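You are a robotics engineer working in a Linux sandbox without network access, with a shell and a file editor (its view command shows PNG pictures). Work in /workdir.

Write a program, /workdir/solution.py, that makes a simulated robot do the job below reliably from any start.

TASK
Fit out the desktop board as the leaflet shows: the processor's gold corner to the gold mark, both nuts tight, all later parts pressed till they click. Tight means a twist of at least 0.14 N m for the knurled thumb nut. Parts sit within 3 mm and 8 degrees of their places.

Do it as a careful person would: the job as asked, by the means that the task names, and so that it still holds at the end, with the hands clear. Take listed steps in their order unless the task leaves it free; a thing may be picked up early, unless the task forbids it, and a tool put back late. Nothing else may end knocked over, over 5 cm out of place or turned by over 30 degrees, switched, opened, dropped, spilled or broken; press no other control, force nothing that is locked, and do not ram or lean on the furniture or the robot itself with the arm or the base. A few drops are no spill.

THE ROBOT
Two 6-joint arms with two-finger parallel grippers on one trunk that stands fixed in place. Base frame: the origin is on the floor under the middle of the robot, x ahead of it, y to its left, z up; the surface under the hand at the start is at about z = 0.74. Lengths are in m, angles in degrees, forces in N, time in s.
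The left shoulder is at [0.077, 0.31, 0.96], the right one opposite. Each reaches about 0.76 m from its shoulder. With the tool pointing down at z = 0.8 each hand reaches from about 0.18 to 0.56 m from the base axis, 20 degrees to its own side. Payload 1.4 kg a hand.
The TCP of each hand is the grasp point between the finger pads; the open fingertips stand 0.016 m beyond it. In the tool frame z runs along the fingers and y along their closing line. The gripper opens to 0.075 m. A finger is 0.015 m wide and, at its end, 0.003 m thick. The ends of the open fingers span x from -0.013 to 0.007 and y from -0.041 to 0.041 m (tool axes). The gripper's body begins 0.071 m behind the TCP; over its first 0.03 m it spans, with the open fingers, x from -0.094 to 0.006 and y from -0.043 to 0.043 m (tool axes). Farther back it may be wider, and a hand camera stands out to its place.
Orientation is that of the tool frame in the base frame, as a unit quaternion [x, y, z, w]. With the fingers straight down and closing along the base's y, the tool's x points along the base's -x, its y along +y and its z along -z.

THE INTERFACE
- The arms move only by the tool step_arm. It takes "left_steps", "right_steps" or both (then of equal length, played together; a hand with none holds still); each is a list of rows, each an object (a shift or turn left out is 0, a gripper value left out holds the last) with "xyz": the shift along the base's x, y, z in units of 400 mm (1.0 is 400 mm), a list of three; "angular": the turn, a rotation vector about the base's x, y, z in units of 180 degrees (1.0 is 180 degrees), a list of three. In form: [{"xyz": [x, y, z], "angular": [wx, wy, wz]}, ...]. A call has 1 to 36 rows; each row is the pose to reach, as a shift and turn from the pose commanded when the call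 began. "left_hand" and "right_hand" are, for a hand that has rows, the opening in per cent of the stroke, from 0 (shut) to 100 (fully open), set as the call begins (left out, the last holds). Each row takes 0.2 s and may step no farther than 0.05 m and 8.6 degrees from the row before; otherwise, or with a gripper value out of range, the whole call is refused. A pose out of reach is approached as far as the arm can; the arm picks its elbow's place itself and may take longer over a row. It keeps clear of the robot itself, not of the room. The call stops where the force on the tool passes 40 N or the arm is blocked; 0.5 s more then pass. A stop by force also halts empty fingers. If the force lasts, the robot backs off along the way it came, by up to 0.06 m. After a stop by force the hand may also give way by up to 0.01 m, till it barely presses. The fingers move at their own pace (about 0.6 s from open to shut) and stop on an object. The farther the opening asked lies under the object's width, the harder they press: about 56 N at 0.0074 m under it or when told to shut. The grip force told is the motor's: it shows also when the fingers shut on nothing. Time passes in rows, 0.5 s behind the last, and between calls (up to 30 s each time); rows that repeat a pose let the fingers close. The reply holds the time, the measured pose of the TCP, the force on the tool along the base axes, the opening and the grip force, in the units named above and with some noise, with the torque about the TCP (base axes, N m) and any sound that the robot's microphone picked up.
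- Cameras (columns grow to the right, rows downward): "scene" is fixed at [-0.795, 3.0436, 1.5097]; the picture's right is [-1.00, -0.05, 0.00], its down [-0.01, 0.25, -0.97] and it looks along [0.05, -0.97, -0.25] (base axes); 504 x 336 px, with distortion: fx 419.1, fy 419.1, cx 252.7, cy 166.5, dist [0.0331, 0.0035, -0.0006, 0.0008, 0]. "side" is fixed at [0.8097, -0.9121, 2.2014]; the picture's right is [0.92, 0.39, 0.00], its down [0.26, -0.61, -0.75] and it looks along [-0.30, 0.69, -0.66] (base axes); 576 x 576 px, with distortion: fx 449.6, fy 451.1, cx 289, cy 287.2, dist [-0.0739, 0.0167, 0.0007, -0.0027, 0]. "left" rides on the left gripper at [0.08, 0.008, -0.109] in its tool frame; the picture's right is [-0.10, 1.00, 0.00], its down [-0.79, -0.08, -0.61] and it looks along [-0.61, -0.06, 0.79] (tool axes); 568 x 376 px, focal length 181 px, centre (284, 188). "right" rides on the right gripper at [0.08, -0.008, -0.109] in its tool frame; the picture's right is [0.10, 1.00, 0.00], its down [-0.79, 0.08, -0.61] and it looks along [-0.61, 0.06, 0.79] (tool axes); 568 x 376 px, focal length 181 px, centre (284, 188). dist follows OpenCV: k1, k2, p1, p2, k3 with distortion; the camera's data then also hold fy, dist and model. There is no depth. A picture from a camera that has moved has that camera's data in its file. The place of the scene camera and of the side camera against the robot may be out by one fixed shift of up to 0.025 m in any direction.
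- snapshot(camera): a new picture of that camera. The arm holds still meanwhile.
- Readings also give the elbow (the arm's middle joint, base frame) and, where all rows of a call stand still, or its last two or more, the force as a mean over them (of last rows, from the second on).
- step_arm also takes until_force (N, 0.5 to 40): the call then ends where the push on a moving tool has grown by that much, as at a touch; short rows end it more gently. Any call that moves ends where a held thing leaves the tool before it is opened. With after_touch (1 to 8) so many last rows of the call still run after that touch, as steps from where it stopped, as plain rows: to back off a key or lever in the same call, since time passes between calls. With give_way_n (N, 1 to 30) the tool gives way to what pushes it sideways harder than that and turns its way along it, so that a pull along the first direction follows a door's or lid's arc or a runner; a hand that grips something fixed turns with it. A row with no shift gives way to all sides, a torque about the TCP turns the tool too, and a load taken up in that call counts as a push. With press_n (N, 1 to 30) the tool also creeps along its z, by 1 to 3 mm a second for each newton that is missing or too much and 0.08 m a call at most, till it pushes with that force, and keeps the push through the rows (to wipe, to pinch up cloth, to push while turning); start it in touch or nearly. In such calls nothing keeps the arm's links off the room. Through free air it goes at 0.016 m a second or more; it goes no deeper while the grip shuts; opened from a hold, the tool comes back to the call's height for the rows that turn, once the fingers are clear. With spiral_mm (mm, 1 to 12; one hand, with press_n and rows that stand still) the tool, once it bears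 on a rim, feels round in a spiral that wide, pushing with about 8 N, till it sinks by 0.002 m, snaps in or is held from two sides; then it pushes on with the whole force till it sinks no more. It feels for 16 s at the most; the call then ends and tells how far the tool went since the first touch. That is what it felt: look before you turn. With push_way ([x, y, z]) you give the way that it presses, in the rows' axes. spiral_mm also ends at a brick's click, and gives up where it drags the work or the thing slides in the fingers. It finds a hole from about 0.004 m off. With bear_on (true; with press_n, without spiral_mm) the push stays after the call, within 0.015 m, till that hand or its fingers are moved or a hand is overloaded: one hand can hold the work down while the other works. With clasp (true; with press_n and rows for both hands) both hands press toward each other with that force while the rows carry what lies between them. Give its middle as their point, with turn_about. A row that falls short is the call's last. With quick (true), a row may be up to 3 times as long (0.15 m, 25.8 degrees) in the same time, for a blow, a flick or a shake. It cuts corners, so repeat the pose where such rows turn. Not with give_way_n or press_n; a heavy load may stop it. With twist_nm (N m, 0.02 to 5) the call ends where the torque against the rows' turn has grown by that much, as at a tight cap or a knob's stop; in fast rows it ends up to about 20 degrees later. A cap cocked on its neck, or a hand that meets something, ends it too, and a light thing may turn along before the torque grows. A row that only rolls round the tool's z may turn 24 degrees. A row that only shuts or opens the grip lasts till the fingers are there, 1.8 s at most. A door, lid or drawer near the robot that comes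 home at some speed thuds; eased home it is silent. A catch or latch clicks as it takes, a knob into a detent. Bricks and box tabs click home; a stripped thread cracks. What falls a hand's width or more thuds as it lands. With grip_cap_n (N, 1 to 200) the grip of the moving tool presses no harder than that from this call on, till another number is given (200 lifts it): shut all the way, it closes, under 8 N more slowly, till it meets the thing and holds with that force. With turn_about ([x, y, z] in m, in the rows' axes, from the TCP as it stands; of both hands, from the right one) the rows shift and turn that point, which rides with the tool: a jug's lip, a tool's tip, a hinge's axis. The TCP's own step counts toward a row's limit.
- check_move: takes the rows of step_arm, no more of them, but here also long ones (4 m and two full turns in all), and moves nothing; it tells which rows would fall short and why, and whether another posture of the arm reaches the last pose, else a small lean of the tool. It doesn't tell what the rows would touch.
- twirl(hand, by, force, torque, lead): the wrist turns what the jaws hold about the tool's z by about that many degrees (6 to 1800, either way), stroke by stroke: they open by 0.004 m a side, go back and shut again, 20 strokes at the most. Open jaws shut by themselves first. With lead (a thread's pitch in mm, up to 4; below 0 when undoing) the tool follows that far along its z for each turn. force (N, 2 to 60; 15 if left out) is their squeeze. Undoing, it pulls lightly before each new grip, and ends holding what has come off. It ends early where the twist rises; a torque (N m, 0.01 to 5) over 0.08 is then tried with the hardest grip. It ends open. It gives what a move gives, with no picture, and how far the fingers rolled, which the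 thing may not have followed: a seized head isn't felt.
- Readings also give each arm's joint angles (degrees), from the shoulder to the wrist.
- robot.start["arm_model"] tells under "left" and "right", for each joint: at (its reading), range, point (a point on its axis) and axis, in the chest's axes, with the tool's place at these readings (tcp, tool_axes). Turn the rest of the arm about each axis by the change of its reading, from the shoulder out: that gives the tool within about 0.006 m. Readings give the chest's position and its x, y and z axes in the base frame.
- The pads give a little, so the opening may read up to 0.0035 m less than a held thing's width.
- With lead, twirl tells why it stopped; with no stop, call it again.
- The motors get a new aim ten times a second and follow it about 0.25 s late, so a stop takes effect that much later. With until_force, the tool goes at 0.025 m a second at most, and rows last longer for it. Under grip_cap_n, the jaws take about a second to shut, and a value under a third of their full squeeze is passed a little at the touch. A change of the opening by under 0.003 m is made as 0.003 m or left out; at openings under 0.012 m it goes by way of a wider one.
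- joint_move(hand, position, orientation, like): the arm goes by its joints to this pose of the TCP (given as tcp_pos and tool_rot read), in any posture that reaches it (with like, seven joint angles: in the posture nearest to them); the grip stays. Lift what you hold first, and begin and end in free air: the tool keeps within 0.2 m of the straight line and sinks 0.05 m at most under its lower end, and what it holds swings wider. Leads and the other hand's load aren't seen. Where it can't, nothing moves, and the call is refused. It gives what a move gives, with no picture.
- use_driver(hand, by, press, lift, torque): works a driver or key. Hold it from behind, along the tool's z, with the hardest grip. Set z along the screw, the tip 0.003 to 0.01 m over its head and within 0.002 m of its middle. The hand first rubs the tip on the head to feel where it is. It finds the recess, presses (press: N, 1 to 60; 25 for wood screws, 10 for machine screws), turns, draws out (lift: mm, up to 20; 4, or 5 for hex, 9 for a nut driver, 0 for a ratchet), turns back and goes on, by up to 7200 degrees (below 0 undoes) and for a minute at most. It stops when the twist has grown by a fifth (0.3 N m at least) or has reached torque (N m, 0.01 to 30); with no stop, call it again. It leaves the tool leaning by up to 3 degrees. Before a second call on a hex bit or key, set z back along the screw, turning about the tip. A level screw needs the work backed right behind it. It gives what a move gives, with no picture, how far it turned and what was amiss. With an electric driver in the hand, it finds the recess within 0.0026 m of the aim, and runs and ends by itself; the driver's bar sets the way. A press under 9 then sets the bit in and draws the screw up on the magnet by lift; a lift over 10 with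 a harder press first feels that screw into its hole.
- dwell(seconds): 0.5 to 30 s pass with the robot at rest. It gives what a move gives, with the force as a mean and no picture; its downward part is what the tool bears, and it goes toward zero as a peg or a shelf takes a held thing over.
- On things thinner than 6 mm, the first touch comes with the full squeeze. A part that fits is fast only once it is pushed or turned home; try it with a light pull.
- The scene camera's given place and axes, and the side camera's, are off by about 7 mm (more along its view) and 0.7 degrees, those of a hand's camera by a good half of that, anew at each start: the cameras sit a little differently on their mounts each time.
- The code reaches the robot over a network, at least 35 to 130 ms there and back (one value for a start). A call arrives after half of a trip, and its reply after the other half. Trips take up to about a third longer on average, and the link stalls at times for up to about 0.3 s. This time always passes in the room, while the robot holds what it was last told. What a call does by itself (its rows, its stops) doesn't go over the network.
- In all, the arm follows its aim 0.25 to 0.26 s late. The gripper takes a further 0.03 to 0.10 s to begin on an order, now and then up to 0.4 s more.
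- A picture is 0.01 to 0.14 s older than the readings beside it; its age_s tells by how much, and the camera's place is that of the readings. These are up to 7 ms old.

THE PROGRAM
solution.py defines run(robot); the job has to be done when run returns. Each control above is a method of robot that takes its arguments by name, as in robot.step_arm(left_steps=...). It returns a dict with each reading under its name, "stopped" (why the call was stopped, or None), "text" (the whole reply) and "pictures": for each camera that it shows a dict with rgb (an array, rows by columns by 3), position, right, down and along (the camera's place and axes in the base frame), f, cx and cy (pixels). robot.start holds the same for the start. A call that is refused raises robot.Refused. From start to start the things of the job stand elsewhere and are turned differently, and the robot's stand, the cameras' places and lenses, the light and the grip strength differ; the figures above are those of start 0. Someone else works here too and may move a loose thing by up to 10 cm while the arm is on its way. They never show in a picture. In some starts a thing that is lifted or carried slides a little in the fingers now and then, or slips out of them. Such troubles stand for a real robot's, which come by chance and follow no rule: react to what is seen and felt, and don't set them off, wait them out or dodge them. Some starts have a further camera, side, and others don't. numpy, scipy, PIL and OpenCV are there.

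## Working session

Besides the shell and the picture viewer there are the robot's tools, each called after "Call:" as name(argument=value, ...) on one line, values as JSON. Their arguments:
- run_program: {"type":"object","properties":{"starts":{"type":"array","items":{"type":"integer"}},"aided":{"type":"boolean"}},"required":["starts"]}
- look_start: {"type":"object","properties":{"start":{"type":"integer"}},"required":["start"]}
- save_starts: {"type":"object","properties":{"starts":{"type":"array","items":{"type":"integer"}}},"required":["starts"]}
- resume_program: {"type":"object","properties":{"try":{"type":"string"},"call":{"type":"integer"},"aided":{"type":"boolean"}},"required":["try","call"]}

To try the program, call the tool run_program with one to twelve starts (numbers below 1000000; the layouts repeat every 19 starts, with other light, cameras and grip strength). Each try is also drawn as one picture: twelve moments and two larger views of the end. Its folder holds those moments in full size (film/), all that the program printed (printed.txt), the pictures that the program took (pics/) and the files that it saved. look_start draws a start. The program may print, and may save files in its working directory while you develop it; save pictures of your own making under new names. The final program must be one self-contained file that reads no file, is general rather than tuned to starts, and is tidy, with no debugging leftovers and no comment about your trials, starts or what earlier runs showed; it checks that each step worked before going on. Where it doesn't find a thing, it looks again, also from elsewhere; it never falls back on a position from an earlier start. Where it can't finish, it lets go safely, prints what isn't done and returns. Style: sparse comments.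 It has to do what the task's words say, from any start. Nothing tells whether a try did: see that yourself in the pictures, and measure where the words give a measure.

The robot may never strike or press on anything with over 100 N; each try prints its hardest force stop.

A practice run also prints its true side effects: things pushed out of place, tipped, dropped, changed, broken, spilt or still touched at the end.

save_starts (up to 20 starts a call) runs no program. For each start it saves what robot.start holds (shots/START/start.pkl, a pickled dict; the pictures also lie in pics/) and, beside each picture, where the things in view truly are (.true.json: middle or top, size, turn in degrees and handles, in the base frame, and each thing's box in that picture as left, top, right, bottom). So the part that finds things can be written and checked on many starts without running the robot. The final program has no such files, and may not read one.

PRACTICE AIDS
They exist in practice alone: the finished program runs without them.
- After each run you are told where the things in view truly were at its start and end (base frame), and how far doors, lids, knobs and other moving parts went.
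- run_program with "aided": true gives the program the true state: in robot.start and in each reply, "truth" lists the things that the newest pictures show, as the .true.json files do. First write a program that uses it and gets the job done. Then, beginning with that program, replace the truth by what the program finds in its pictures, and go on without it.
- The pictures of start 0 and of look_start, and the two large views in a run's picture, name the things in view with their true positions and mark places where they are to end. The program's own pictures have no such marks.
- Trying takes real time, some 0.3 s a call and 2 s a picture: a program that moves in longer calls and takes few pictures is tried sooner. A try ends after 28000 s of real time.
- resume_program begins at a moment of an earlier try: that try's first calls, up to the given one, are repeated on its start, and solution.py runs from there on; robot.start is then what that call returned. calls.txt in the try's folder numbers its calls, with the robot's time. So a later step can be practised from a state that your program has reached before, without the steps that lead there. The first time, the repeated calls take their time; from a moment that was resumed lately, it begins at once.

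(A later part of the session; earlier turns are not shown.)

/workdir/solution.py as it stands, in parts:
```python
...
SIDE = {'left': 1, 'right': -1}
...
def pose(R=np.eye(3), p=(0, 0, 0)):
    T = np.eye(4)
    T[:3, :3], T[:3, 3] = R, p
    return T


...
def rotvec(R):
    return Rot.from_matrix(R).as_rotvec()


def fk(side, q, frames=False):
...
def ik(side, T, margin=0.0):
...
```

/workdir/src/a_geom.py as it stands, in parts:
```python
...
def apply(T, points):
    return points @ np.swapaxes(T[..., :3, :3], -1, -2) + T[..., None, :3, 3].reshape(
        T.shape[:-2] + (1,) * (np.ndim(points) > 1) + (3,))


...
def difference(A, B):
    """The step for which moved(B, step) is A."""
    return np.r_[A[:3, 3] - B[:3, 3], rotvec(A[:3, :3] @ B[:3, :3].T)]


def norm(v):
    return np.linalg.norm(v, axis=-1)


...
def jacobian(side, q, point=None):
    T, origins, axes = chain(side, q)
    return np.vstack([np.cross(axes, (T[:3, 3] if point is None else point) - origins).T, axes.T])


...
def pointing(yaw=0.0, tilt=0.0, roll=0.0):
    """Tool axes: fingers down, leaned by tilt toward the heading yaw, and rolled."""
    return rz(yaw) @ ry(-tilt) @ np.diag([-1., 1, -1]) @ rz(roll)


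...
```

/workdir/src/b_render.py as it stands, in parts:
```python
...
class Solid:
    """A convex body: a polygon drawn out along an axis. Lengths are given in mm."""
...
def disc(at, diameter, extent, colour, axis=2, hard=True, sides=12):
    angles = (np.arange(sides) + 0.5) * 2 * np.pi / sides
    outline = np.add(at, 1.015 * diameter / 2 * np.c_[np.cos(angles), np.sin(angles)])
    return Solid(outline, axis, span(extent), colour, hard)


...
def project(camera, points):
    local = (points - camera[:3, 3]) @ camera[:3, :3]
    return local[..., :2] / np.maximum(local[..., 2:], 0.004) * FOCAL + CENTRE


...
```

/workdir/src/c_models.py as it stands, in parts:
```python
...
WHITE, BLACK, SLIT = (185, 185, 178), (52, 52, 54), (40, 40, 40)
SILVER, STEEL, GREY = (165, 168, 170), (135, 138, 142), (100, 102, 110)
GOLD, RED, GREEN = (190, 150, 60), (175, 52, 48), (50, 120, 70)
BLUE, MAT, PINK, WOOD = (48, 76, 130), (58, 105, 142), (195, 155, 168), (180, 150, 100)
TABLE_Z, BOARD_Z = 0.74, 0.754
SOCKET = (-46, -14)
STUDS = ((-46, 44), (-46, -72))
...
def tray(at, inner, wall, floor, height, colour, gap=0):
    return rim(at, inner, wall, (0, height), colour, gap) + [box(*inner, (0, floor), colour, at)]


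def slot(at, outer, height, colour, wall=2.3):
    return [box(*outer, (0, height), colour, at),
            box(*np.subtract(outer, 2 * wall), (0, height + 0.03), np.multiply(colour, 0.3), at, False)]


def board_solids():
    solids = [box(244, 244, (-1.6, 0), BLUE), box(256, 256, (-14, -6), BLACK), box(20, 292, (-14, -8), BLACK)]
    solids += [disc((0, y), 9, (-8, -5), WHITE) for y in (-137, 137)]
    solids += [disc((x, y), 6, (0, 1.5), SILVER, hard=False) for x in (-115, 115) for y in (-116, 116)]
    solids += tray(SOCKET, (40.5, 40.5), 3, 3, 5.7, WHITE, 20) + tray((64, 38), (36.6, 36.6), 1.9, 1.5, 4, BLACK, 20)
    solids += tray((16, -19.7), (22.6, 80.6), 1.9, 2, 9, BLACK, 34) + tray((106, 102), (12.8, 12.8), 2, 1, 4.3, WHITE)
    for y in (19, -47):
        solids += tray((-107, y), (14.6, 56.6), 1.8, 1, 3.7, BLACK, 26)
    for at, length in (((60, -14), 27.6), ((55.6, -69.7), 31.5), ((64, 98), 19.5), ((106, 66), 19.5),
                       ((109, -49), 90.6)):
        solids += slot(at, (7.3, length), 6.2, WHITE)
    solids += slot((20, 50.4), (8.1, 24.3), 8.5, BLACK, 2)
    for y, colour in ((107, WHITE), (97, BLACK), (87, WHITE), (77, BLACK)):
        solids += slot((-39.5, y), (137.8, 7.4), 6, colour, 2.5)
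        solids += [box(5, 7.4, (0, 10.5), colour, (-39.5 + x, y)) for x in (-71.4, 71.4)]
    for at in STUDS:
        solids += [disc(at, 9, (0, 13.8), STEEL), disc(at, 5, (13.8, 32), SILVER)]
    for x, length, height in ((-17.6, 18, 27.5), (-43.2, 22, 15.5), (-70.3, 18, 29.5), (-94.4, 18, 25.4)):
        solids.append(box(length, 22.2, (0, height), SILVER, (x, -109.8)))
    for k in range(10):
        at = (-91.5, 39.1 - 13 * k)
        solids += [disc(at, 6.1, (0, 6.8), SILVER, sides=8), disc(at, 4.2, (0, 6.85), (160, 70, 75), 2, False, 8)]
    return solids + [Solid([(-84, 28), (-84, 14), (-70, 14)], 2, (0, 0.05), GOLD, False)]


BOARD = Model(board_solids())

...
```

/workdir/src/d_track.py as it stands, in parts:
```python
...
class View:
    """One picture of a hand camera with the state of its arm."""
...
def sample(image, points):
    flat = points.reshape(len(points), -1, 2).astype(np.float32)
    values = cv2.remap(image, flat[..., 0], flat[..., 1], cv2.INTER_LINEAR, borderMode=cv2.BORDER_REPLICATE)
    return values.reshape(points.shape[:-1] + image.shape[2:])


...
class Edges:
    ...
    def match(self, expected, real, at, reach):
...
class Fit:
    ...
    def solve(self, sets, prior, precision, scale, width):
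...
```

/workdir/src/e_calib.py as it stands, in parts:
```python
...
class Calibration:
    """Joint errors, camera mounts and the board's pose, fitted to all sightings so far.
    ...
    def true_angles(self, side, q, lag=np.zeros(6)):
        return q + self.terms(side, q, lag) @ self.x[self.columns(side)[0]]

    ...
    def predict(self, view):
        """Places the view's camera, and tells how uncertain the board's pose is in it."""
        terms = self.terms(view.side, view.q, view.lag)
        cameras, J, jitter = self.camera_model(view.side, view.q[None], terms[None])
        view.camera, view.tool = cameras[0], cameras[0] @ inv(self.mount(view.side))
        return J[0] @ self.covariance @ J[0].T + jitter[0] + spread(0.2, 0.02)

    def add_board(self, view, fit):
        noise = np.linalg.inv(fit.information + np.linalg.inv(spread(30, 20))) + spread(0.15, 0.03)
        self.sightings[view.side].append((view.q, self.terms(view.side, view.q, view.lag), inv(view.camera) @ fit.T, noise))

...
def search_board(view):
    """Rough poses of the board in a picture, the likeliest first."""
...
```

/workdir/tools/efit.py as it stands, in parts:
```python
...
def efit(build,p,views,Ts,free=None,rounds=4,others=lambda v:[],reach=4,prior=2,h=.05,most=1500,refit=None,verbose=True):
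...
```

View /workdir/v/a.png

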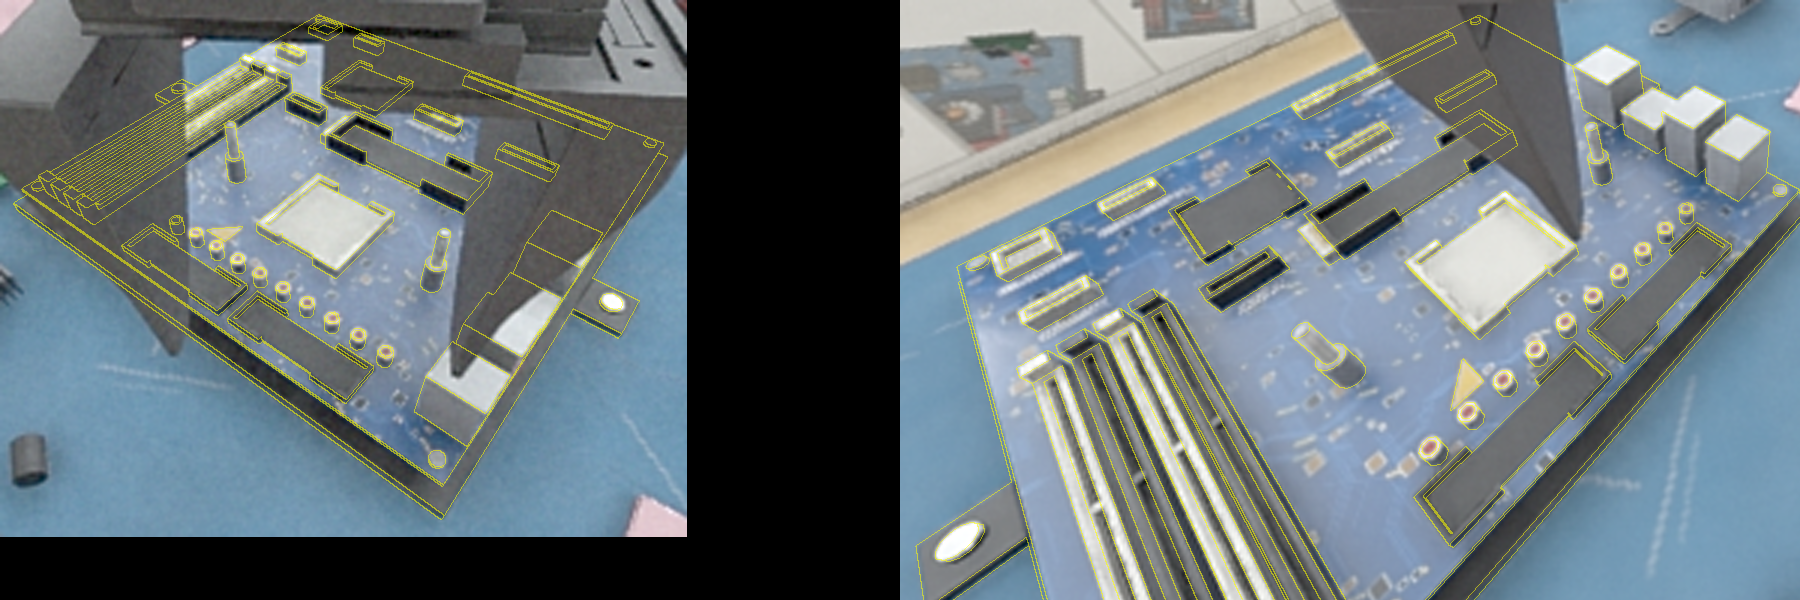

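```bash
cd /workdir; python3 - <<'E'
s=open('src/c_models.py').read()
i=s.index("SOCKET = ");j=s.index("def rim")
s=s[:i]+"SOCKET = (-48, -15)\nSTUDS = ((-48, 43), (-48, -73))\n\n\n"+s[j:]
i=s.index("def board_solids");j=s.index("BOARD = Model")
s=s[:i]+'''def board_solids():
    solids = [box(244, 244, (-1.6, 0), BLUE), box(255, 255, (-14, -8.7), BLACK), box(23, 299, (-14, -10.5), BLACK)]
    solids += [disc((0, y), 9, (-11, -7.2), WHITE) for y in (-139.7, 139.7)]
    solids += [disc((x, y), 6, (0, 1.5), SILVER, hard=False) for x in (-116, 116) for y in (-116, 116)]
    solids += tray(SOCKET, (40.5, 40.5), 3, 3, 5.7, WHITE, 20) + tray((62, 38), (36.6, 36.6), 1.9, 1.5, 4, BLACK, 20)
    solids += tray((14, -20), (22.6, 80.7), 1.9, 2, 9, BLACK, 34) + [box(22, (22.3, 27.5), (0, 5.5), WHITE, (14, 0))]
    solids += tray((104, 102), (12.8, 12.8), 2, 1, 4.3, WHITE)
    for y in (18, -48):
        solids += tray((-109, y), (14.6, 56.6), 1.8, 1, 3.5, BLACK, 26)
    for at, length in (((58, -14), 27.4), ((54, -70), 31.4), ((62, 98), 19.4), ((104, 66), 19.4), ((108, -50), 89.4)):
        solids += slot(at, (7.4, length), 6.2, WHITE, 1.8)
    solids += slot((18, 50), (8.1, 24.3), 8.5, BLACK, 2)
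    for y, colour in ((106, WHITE), (96, BLACK), (86, WHITE), (76, BLACK)):
        solids += slot((-42, y), (138.2, 7.5), 6, colour, 2.4)
        solids += [box(5, 7.5, (0, 10.6), colour, (-42 + x, y)) for x in (-71.6, 71.6)]
    for at in STUDS:
        solids += [disc(at, 9, (0, 13.8), STEEL), disc(at, 5, (13.8, 31.5), SILVER)]
    for x, length, height in ((-16, 24, 27.6), (-46, 22, 15.6), (-72, 18, 29.6), (-96, 18, 25.6)):
        solids.append(box(length, 22, (0, height), SILVER, (x, -111)))
    for k in range(10):
        at = (-93.5, 38 - 13 * k)
        solids += [disc(at, 6.1, (0, 6.8), SILVER, sides=8), disc(at, 4.2, (0, 6.85), (160, 70, 75), 2, False, 8)]
    return solids + [Solid([(-85, 28.5), (-85, 16), (-72.5, 16)], 2, (0, 0.05), GOLD, False)]


'''+s[j:]
open('src/c_models.py','w').write(s)
E
python3 t16.py | cut -c1-120 | tail -34; head -12 runs/006_start8/calls.txt | cut -c1-200; python3 - <<'E'
import pickle
L=pickle.load(open('/workdir/runs/006_start8/log.pkl','rb'))
print(L[3][3]['text']); print({k:v for k,v in L[3][3].items() if k!='text'})
s=[l for l in L if l[0]=='snap']
if s: print({k:v for k,v in list(s[0][3]['pictures'].values())[0].items() if k!='rgb'})
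E
```

```text
20 right sd [0.9 0.8 0.8] d [-0.4  -0.23 -0.02] [-0.03  0.15  0.05] share 0.77 n 335 t 0.08
31 right sd [0.8 0.9 0.7] d [ 0.05  1.18 -0.05] [ 0.11 -0.04  0.04] share 0.87 n 379 t 0.15
32 right sd [0.7 0.8 0.7] d [0.22 0.05 0.04] [ 0.   0.1 -0. ] share 0.83 n 362 t 0.11
33 right sd [0.7 0.8 0.7] d [0.2  1.22 0.04] [0.1  0.07 0.04] share 0.88 n 383 t 0.09
16 right sd [0.9 0.8 0.8] d [ 1.21 -1.21 -0.2 ] [-0.12  0.   -0.16] share 0.81 n 354 t 0.06
17 right sd [0.8 0.7 0.6] d [-0.3   0.83 -0.42] [ 0.07 -0.    0.05] share 0.85 n 370 t 0.04
62 left sd [32.2 30.1 34.1] d [172.83 -56.08  43.95] [-2.25 -6.31  8.52] share 0.17 n 75 t 0.60
61 left sd [32.6 30.7 34.1] d [169.78 -67.02  75.45] [ -3.74 -17.97   4.72] share 0.16 n 68 t 0.60
63 left sd [30.5 30.6 35. ] d [193.16 -97.06  40.81] [ -3.88 -10.15   0.41] share 0.21 n 92 t 0.68
58 left sd [31.5 32.7 35. ] d [ -3.1   -0.18 -14.15] [ 0.49  2.4  -3.28] share 0.90 n 393 t 0.50
59 left sd [2.6 3.  3.8] d [1.03 4.51 2.99] [ 0.32 -0.15  0.29] share 0.94 n 408 t 0.13
60 left sd [2.1 1.5 1.4] d [ 2.49 -1.61 -0.86] [ 0.02 -0.13  0.15] share 0.87 n 378 t 0.16
64 left sd [3.1 2.3 2.6] d [-0.11 -2.85 -0.86] [-0.16  0.35 -0.29] share 0.72 n 312 t 0.21
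65 left sd [0.7 0.8 0.9] d [ 0.47 -0.02  1.71] [-0.11 -0.14  0.02] share 0.79 n 342 t 0.12
66 left sd [0.8 0.8 1. ] d [ 1.1  -0.67  0.82] [-0.11 -0.12  0.02] share 0.80 n 349 t 0.11
67 left sd [0.8 0.9 0.8] d [ 0.05 -0.02  0.26] [0.04 0.08 0.04] share 0.90 n 392 t 0.08
68 left sd [0.8 1.  0.9] d [-0.71  2.44 -1.42] [0.47 0.33 0.16] share 0.89 n 385 t 0.11
69 left sd [0.7 0.8 0.7] d [0.21 0.4  1.14] [-0.02 -0.02  0.18] share 0.79 n 343 t 0.12
70 left sd [0.7 0.8 0.7] d [0.34 0.71 0.22] [-0.03  0.04  0.17] share 0.78 n 338 t 0.12
71 left sd [1.  0.9 1.1] d [-0.29  0.59 -0.78] [0.06 0.22 0.09] share 0.66 n 287 t 0.10
[[-2.27  0.69  0.59 -2.73  0.56 -3.65]
 [ 0.    0.01 -0.14  0.32  0.    0.  ]
 [-0.15 -0.07 -0.01 -0.05  0.02  0.08]
 [ 0.02 -0.02 -0.12 -0.1  -0.   -0.  ]
 [-0.   -0.02  0.   -0.02  0.    0.  ]] [  4.43   5.88 -10.17  -0.23   0.22  -0.27]
[[-1.49  0.62  0.86  1.05 -0.51  0.07]
 [ 0.   -0.01 -0.15  0.57  0.01 -0.  ]
 [-0.17 -0.08 -0.   -0.06  0.04  0.01]
 [-0.21  0.05 -0.24  0.1  -0.   -0.  ]
 [-0.02  0.    0.04  0.01 -0.   -0.  ]] [-2.43 -0.71 -7.01 -0.07 -0.05  0.07]
[[ 1.    0.03  0.01  0.51]
 [-0.03  1.    0.   -0.04]
 [-0.01 -0.    1.    0.75]
 [ 0.    0.    0.    1.  ]]
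1 2.0 s step_arm
2 8.3 s step_arm
3 9.5 s step_arm
4 10.7 s step_arm
5 12.0 s step_arm
6 13.2 s step_arm
7 14.5 s step_arm
8 15.7 s step_arm
9 17.0 s step_arm
10 18.2 s step_arm
11 19.5 s step_arm
12 20.7 s step_arm
t: 9.5
left_tcp_pos: [0.3115, 0.1217, 0.9939]
left_tool_rot: [0.004, 1.0, -0.002, 0.003]
left_ft_force: [0.5, -0.2, -0.5]
left_ft_torque: [0.0, 0.01, 0.01]
left_grip_width: 0.075
left_finger_force: 0.1
left_joint angles: [31.2, 16.0, 0.0, 83.1, 80.6, 90.0, 30.7]
left_elbow: [0.1388, 0.2521, 1.2138]
right_tcp_pos: [0.4802, -0.1003, 0.8402]
right_tool_rot: [0.0, 0.996, 0.0, 0.086]
right_ft_force: [-0.3, 0.2, 0.0]
right_ft_torque: [-0.02, 0.0, 0.04]
right_grip_width: 0.075
right_finger_force: 0.0
right_joint angles: [24.7, 49.1, 0.0, 65.6, 56.3, 94.1, 24.3]
right_elbow: [0.2601, -0.2083, 1.133]
right joints allow a turn about the tool's z of: [90.0, -140.0]
chest position: [0.0, 0.0, 0.9601]
chest axes: [[1.0, 0.0, 0.0], [0.0, 1.0, 0.0], [0.0, 0.0, 1.0]]
{'stopped': None, 't': 9.5, 'left_tcp_pos': [0.3115, 0.1217, 0.9939], 'left_tool_rot': [0.004, 1.0, -0.002, 0.003], 'left_ft_force': [0.5, -0.2, -0.5], 'left_ft_torque': [0.0, 0.01, 0.01], 'left_grip_width': 0.075, 'left_finger_force': 0.1, 'left_joint angles': [31.2, 16.0, 0.0, 83.1, 80.6, 90.0, 30.7], 'left_elbow': [0.1388, 0.2521, 1.2138], 'right_tcp_pos': [0.4802, -0.1003, 0.8402], 'right_tool_rot': [0.0, 0.996, 0.0, 0.086], 'right_ft_force': [-0.3, 0.2, 0.0], 'right_ft_torque': [-0.02, 0.0, 0.04], 'right_grip_width': 0.075, 'right_finger_force': 0.0, 'right_joint angles': [24.7, 49.1, 0.0, 65.6, 56.3, 94.1, 24.3], 'right_elbow': [0.2601, -0.2083, 1.133], "right joints allow a turn about the tool's z of": [90.0, -140.0], 'chest position': [0.0, 0.0, 0.9601], 'chest axes': [[1.0, 0.0, 0.0], [0.0, 1.0, 0.0], [0.0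, 0.0, 1.0]], 'pictures': {}}
{'position': array([ 0.6421, -0.3837,  0.7619]), 'right': array([ 0.0017,  0.9942, -0.1072]), 'down': array([-0.4835,  0.0948,  0.8702]), 'along': array([0.8754, 0.0503, 0.4809]), 'f': 181.0, 'cx': 284.0, 'cy': 188.0, 'age_s': 0.032}
```

```bash
cd /workdir; cat > src/f_arm.py <<'E'

# ---------------------------------------------------------------- driving the arms

def read_pose(reply, side):
    return pose(Rotation.from_quat(reply[side + '_tool_rot']).as_matrix(), reply[side + '_tcp_pos'])


def nominal_mount(side):
    s = SIDE[side]
    axes = [[-0.0976 * s, -0.78687, -0.60936], [0.99523, -0.0769 * s, -0.0601 * s], [0.00043 * s, -0.61231, 0.79062]]
    return pose(Rotation.from_matrix(axes).as_matrix(), (0.08, 0.008 * s, -0.109))


def read_angles(reply, side):
    """The joint readings, sharpened by the finer reading of the tool's position."""
    a, s = np.array(reply[side + '_joint angles']) * DEG, SIDE[side]
    q = np.array([-s * a[0], a[1], a[3] - np.pi / 2, a[4], s * (a[5] - np.pi / 2), -s * a[6]])
    J = jacobian(side, q)[:3]
    return q + J.T @ np.linalg.solve(J @ J.T + 0.01 * np.eye(3), reply[side + '_tcp_pos'] - fk(side, q)[:3, 3])


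class Arm:
    """One arm in the terms of its own readings: what it was told, and where it has got to."""

    BACKLASH = 0.15 * DEG

    def __init__(self, robot, side):
        self.robot, self.side = robot, side
        self.q = self.aim = read_angles(robot.start, side)
        self.lag = np.zeros(6)
        self.take(robot.start)

    def take(self, reply):
        q = read_angles(reply, self.side)
        change = q - self.q
        self.lag = np.where(abs(change) > 0.5 * DEG, np.clip((self.aim - q) / (0.3 * DEG), -1, 1),
                            np.clip(self.lag + change / self.BACKLASH, -1, 1))
        self.q, self.reply = q, reply
        self.opening, self.force = reply[self.side + '_grip_width'], np.array(reply[self.side + '_ft_force'])

    def ramp(self, start, goal, pace=1.0):
        """Joint angles from start to goal in steps that one row allows."""
        ends = fk(self.side, np.linspace(start, goal, 9))
        length = norm(np.diff(ends[:, :3, 3], axis=0)).max() / 0.042
        angle = norm(rotvec(ends[1:, :3, :3] @ ends[:-1, :3, :3].transpose(0, 2, 1))).max() / (7.5 * DEG)
        rows = max(1, int(np.ceil(8 * max(length, angle, abs(goal - start).max() / (8 * 9 * DEG)) / pace)))
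        return list(np.linspace(start, goal, rows + 1)[1:])

    def play(self, path, opening=None, **options):
        for first in range(0, len(path), 36):
            part = np.array(path[first:first + 36])
            base = fk(self.side, self.aim)
            steps = [difference(T, base) for T in fk(self.side, part)]
            call = {self.side + '_steps': [{'xyz': list(s[:3] / 0.4), 'angular': list(s[3:] / np.pi)} for s in steps]}
            if opening is not None:
                call[self.side + '_hand'] = float(np.clip(opening / 0.075 * 100, 0, 100))
            reply = self.robot.step_arm(**call, **options)
            self.aim = part[-1]
            self.take(reply)
        return reply

    def picture(self):
        shot = self.robot.snapshot(camera=self.side)['pictures'][self.side]
        return View(self.side, shot['rgb'], self.q, self.lag, self.opening)

E
cat > src/z_dev.py <<'E'

import pickle, time, os
np.set_printoptions(precision=2, suppress=True, linewidth=170)
LOG = []
class Spy:
    def __init__(s, robot, n=0): s._r, s.start, s.Refused, s.n = robot, robot.start, robot.Refused, n
    def __getattr__(s, name):
        def call(**kw):
            s.n += 1
            r = getattr(s._r, name)(**kw)
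            LOG.append((s.n, name, {k: v for k, v in kw.items() if 'steps' not in k}, {k: v for k, v in r.items() if k != 'pictures'}))
            return r
        return call
    def __reduce__(s): return (int, (s.n,))
def extra(r):
    return ' | '.join(l for l in r['text'].split('\n') if not re.match(r'(t:|chest|(left|right)[_ ](tcp_pos|tool_rot|ft_|grip_w|finger_f|joint|elbow|mean))', l))
def plain(o): return {k: v for k, v in o.__dict__.items()}
E
cat > x1.py <<'E'
GM=np.zeros((376,568),np.uint8);cv2.fillPoly(GM,[np.array([[222,158],[346,158],[438,255],[410,375],[160,375],[132,255]])],1)
def run(robot):
    robot=Spy(robot);arms={s:Arm(robot,s) for s in SIDE};cal=Calibration({s:nominal_mount(s) for s in SIDE});V=[];M=[]
    def go(a,q,pace=1,hold=1,**kw):
        q0=a.aim;a.play(a.ramp(a.aim,q,pace)+[q]*hold,**kw);M.append((a.side,q0,q,a.q,a.force));
        if a.reply['stopped']: print('!!',extra(a.reply))
    def look(a,add=True):
        v=a.picture();v.blocked=GM;cov=cal.predict(v);sd=np.sqrt(np.diag(cov))
        if not cal.sightings[v.side]: f=max([Fit(BOARD,cal.board,cov,[v],rounds=(3,2,2,1,1),start=T) for T in search_board(v)[:2]],key=lambda f:f.share)
        else: f=Fit(BOARD,cal.board,cov*(4 if add else 100),[v],rounds=(2,1,1) if sd[:3].max()>.002 or not add else (1,1))
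        d=difference(f.T,cal.board);print(robot.n,'d',d[:3]*1e3,d[3:]/DEG,'share %.2f n %d'%(f.share,f.count))
        V.append(dict(plain(v),blocked=None,T=f.T,info=f.information,share=f.share,aim=a.aim,add=add,force=a.force))
        if f.share>.5 and add: cal.add_board(v,f);cal.solve(3)
    try:
        L,R=arms['left'],arms['right']
        go(L,ik('left',pose(pointing(20*DEG),(.3,.42,.98)))[0])
        rng=np.random.default_rng(1)
        go(R,ik('right',pose(pointing(15*DEG,30*DEG),(.44,-.12,.95)))[0]);look(R)
        n=0
        while n<26:
            T=pose(pointing(rng.uniform(-40,100)*DEG,rng.uniform(-25,50)*DEG,rng.uniform(-130,130)*DEG),rng.uniform((.36,-.22,.84),(.62,.12,.96)))
            q,room=ik('right',T);C=T@nominal_mount('right');uv=project(C,apply(cal.board,np.array([[0,0,0],[.08,0,0],[-.08,0,0],[0,.08,0],[0,-.08,0]])))
            if room<4*DEG or C[2,3]<.87 or ((uv>10)&(uv<(558,366))).all(1).sum()<5 or sample(GM,uv).sum()>1 or abs(q-R.aim).max()>100*DEG: continue
            if fk('right',np.linspace(R.aim,q,9))[:,2,3].min()<.835: continue
            go(R,q,opening=rng.uniform(0,.075));look(R);n+=1
        q=cal.read_angles('right',ik('right',pose(pointing(0,10*DEG),(.46,-.06,.83)))[0])
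        go(R,q,opening=0)
        print('repeatability')
        for run_up,rows in((3,2),(3,4),(3,8),(5,4),(5,10),(-3,4),(-5,8)):
            for k in range(3):
                s=np.array([1,1,1,-1,1,1])*DEG*np.sign(run_up)*[.6,1,1,1,1,1];a=q-s*abs(run_up);b=a-s*rng.uniform(1,4,6);b[1]=min(b[1],q[1]+5*DEG)
                if run_up<0: a[1:3]-=8*DEG;b[1:3]-=8*DEG
                g=a+s*abs(run_up)
                R.play(R.ramp(R.aim,b)+R.ramp(b,a)+list(np.linspace(a,g,rows+1)[1:]));e=(g-R.q)/DEG
                R.play([g]*3);print(run_up,rows,e,(g-R.q)/DEG)
        for tilt in(0,40):
            print('press',tilt);top=np.array([.44 if tilt==0 else .57,-.09 if tilt==0 else -.05,.757+.016])
            top=apply(cal.board,np.array([-.048,-.015,.003+.016]) if tilt==0 else np.array([.062,.038,.002+.016]))
            Q=lambda dz:cal.read_angles('right',ik('right',pose(pointing(30*DEG,tilt*DEG),top+dz*Z))[0])
            go(R,Q(.07));go(R,Q(.02),.3);look(R)
            for dz in np.arange(10,-90,-6):
                R.play([Q(dz*MM)]*3);r=R.reply
                print(dz,'err',(R.aim-R.q)/DEG,'pos',(fk('right',cal.true_angles('right',R.q,R.lag))[:3,3]-top)*1e3,'F',r.get('right_mean force'),r['right_ft_torque'],extra(r))
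                if dz in(-8,-20,-38): look(R,False)
                if r['stopped'] or norm(R.force)>28: look(R,False);break
            go(R,Q(.07),.5)
    finally:
        pickle.dump((V,M,LOG,plain(cal)),open('log.pkl','wb'))
E
cat > mk.sh <<'E'
#!/bin/sh
cd /workdir; cat src/[a-z]_*.py "$@" > solution.py; python3 -m py_compile solution.py
E
chmod +x mk.sh; ./mk.sh x1.py
```

```text
(no output)
```

Call:
run_program(starts=[8])

```text
start 8: the program ran to its end; ended at 212 s after 143 calls; force stops 0; side effects: none; picture: runs/007_start8/film.png
truly, at the start (base frame, m): desktop processor middle [0.324, -0.253, 0.756], turned -84.0 degrees; socket frame middle [0.344, -0.379, 0.757], turned -84.0 degrees; finned cooler middle [0.536, -0.275, 0.757], turned -92.0 degrees; knurled thumb nut middle [0.686, -0.194, 0.752], turned 50.0 degrees; knurled thumb nut middle [0.69, -0.238, 0.752], turned -10.0 degrees; cooler fan middle [0.623, -0.277, 0.747], turned 28.0 degrees; red memory stick middle [0.388, 0.341, 0.763], turned -90.0 degrees; red memory stick middle [0.388, 0.295, 0.763], turned -90.0 degrees; stick drive middle [0.405, -0.261, 0.755], turned -84.0 degrees; drive heat sink middle [0.42, -0.37, 0.758], turned -84.0 degrees; long heat sink middle [0.566, -0.425, 0.747], turned 40.0 degrees; long heat sink middle [0.326, 0.063, 0.747], turned -1.0 degrees; square heat sink middle [0.556, 0.361, 0.752], turned 0.0 degrees; twin fan video card middle [0.601, 0.261, 0.781], turned -90.0 degrees; fast network card middle [0.401, 0.151, 0.748], turned 60.0 degrees; wireless module middle [0.421, 0.391, 0.744], turned -159.0 degrees
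truly, at the end (base frame, m): desktop processor middle [0.324, -0.253, 0.756], turned -84.0 degrees; socket frame middle [0.344, -0.379, 0.757], turned -84.0 degrees; finned cooler middle [0.536, -0.275, 0.757], turned -92.0 degrees; knurled thumb nut middle [0.686, -0.194, 0.752], turned 50.0 degrees; knurled thumb nut middle [0.69, -0.238, 0.752], turned -10.0 degrees; cooler fan middle [0.623, -0.277, 0.747], turned 28.0 degrees; red memory stick middle [0.388, 0.341, 0.763], turned -90.0 degrees; red memory stick middle [0.388, 0.295, 0.763], turned -90.0 degrees; stick drive middle [0.405, -0.261, 0.755], turned -84.0 degrees; drive heat sink middle [0.42, -0.37, 0.758], turned -84.0 degrees; long heat sink middle [0.566, -0.425, 0.747], turned 40.0 degrees; long heat sink middle [0.326, 0.063, 0.747], turned -1.0 degrees; square heat sink middle [0.556, 0.361, 0.752], turned 0.0 degrees; clock cell middle [0.542, 0.179, 0.755], turned -90.0 degrees; twin fan video card middle [0.601, 0.261, 0.781], turned -90.0 degrees; fast network card middle [0.401, 0.151, 0.748], turned 60.0 degrees
3, 0.11, -0.05] 
-56 err [ 0.24  5.44  1.18 -4.97  0.74 -0.4 ] pos [ 8.53 -1.33 -4.57] F [-8.04, -5.96, 14.53] [-0.05, 0.05, -0.1] 
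-62 err [ 0.23  6.09  1.2  -5.66  0.73 -0.4 ] pos [ 8.52 -1.24 -4.77] F [-5.04, -4.26, 15.99] [-0.09, 0.15, -0.01] 
-68 err [ 0.24  6.56  1.51 -6.55  0.73 -0.4 ] pos [ 8.25 -1.39 -5.26] F [-9.15, -6.27, 17.96] [-0.08, 0.08, -0.07] 
-74 err [ 0.24  7.11  1.68 -7.37  0.74 -0.4 ] pos [ 8.32 -1.33 -5.65] F [-8.66, -6.22, 20.01] [-0.12, 0.07, -0.08] 
-80 err [ 0.25  7.82  1.63 -8.04  0.74 -0.4 ] pos [ 8.46 -1.22 -5.66] F [-3.01, -2.55, 22.08] [-0.2, 0.19, -0.07] 
-86 err [ 0.25  8.62  1.31 -8.52  0.74 -0.4 ] pos [ 8.55 -1.17 -6.1 ] F [-6.75, -4.95, 23.73] [-0.16, 0.13, -0.1] 
press 40
125 d [-0.36  0.06 -0.3 ] [-0.12  0.15  0.18] share 0.80 n 346
10 err [-0.29  1.53  0.65 -0.85  0.16 -0.35] pos [ 2.15  6.85 28.4 ] F [0.71, 1.35, 3.3] [-0.07, 0.07, -0.02] 
4 err [-0.29  1.54  0.73 -0.77  0.16 -0.35] pos [ 3.01  7.37 23.22] F [0.82, 1.15, 2.92] [-0.09, 0.15, -0.05] 
-2 err [-0.28  1.54  0.65 -0.8   0.16 -0.35] pos [ 2.73  7.21 16.67] F [0.49, 0.95, 3.33] [-0.06, 0.07, -0.04] 
-8 err [-0.25  1.59  0.38 -0.58  0.17 -0.35] pos [2.63 6.75 9.98] F [0.42, 1.19, 2.97] [-0.08, 0.1, 0.01] 
130 d [0.23 0.4  0.17] [ 0.08 -0.01  0.23] share 0.71 n 309
-14 err [-0.25  1.7   0.28 -0.52  0.17 -0.35] pos [2.85 6.8  4.62] F [0.77, 1.59, 3.08] [-0.03, 0.11, -0.06] 
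-20 err [-0.24  1.75  0.27 -0.74  0.18 -0.35] pos [ 2.44  6.44 -1.51] F [-1.42, 0.13, 3.66] [-0.1, 0.1, -0.05] 
133 d [ 0.51  0.51 -0.01] [ 0.11 -0.07  0.18] share 0.70 n 306
-26 err [-0.24  2.46  0.24 -1.42  0.18 -0.35] pos [ 2.47  6.46 -1.94] F [-4.1, -1.71, 6.43] [-0.14, 0.13, -0.1] 
-32 err [-0.23  3.17  0.2  -2.12  0.18 -0.35] pos [ 2.42  6.34 -2.59] F [-6.51, -2.93, 8.46] [-0.1, 0.18, -0.1] 
-38 err [-0.24  3.92  0.09 -2.76  0.18 -0.35] pos [ 2.45  6.31 -3.02] F [-7.05, -3.32, 10.4] [-0.17, 0.17, -0.05] 
137 d [ 0.41  0.37 -1.41] [ 0.09 -0.06  0.1 ] share 0.70 n 306
-44 err [-0.26  4.72 -0.06 -3.37  0.17 -0.35] pos [ 2.5   6.29 -3.32] F [-9.28, -4.9, 12.77] [-0.18, 0.2, -0.03] 
-50 err [-0.27  5.49 -0.19 -4.02  0.17 -0.35] pos [ 2.54  6.29 -3.72] F [-12.51, -6.56, 14.69] [-0.18, 0.18, -0.09] 
-56 err [-0.24  6.24 -0.4  -4.58  0.18 -0.35] pos [ 2.5   6.36 -4.52] F [-17.77, -9.74, 18.05] [-0.11, 0.07, -0.09] 
-62 err [-0.24  6.99 -0.44 -5.4   0.18 -0.35] pos [ 2.27  6.22 -5.15] F [-20.7, -11.97, 20.73] [-0.13, 0.08, -0.08] 
142 d [-0.24  0.25 -3.17] [-0.06  0.23  0.51] share 0.68 n 294
```

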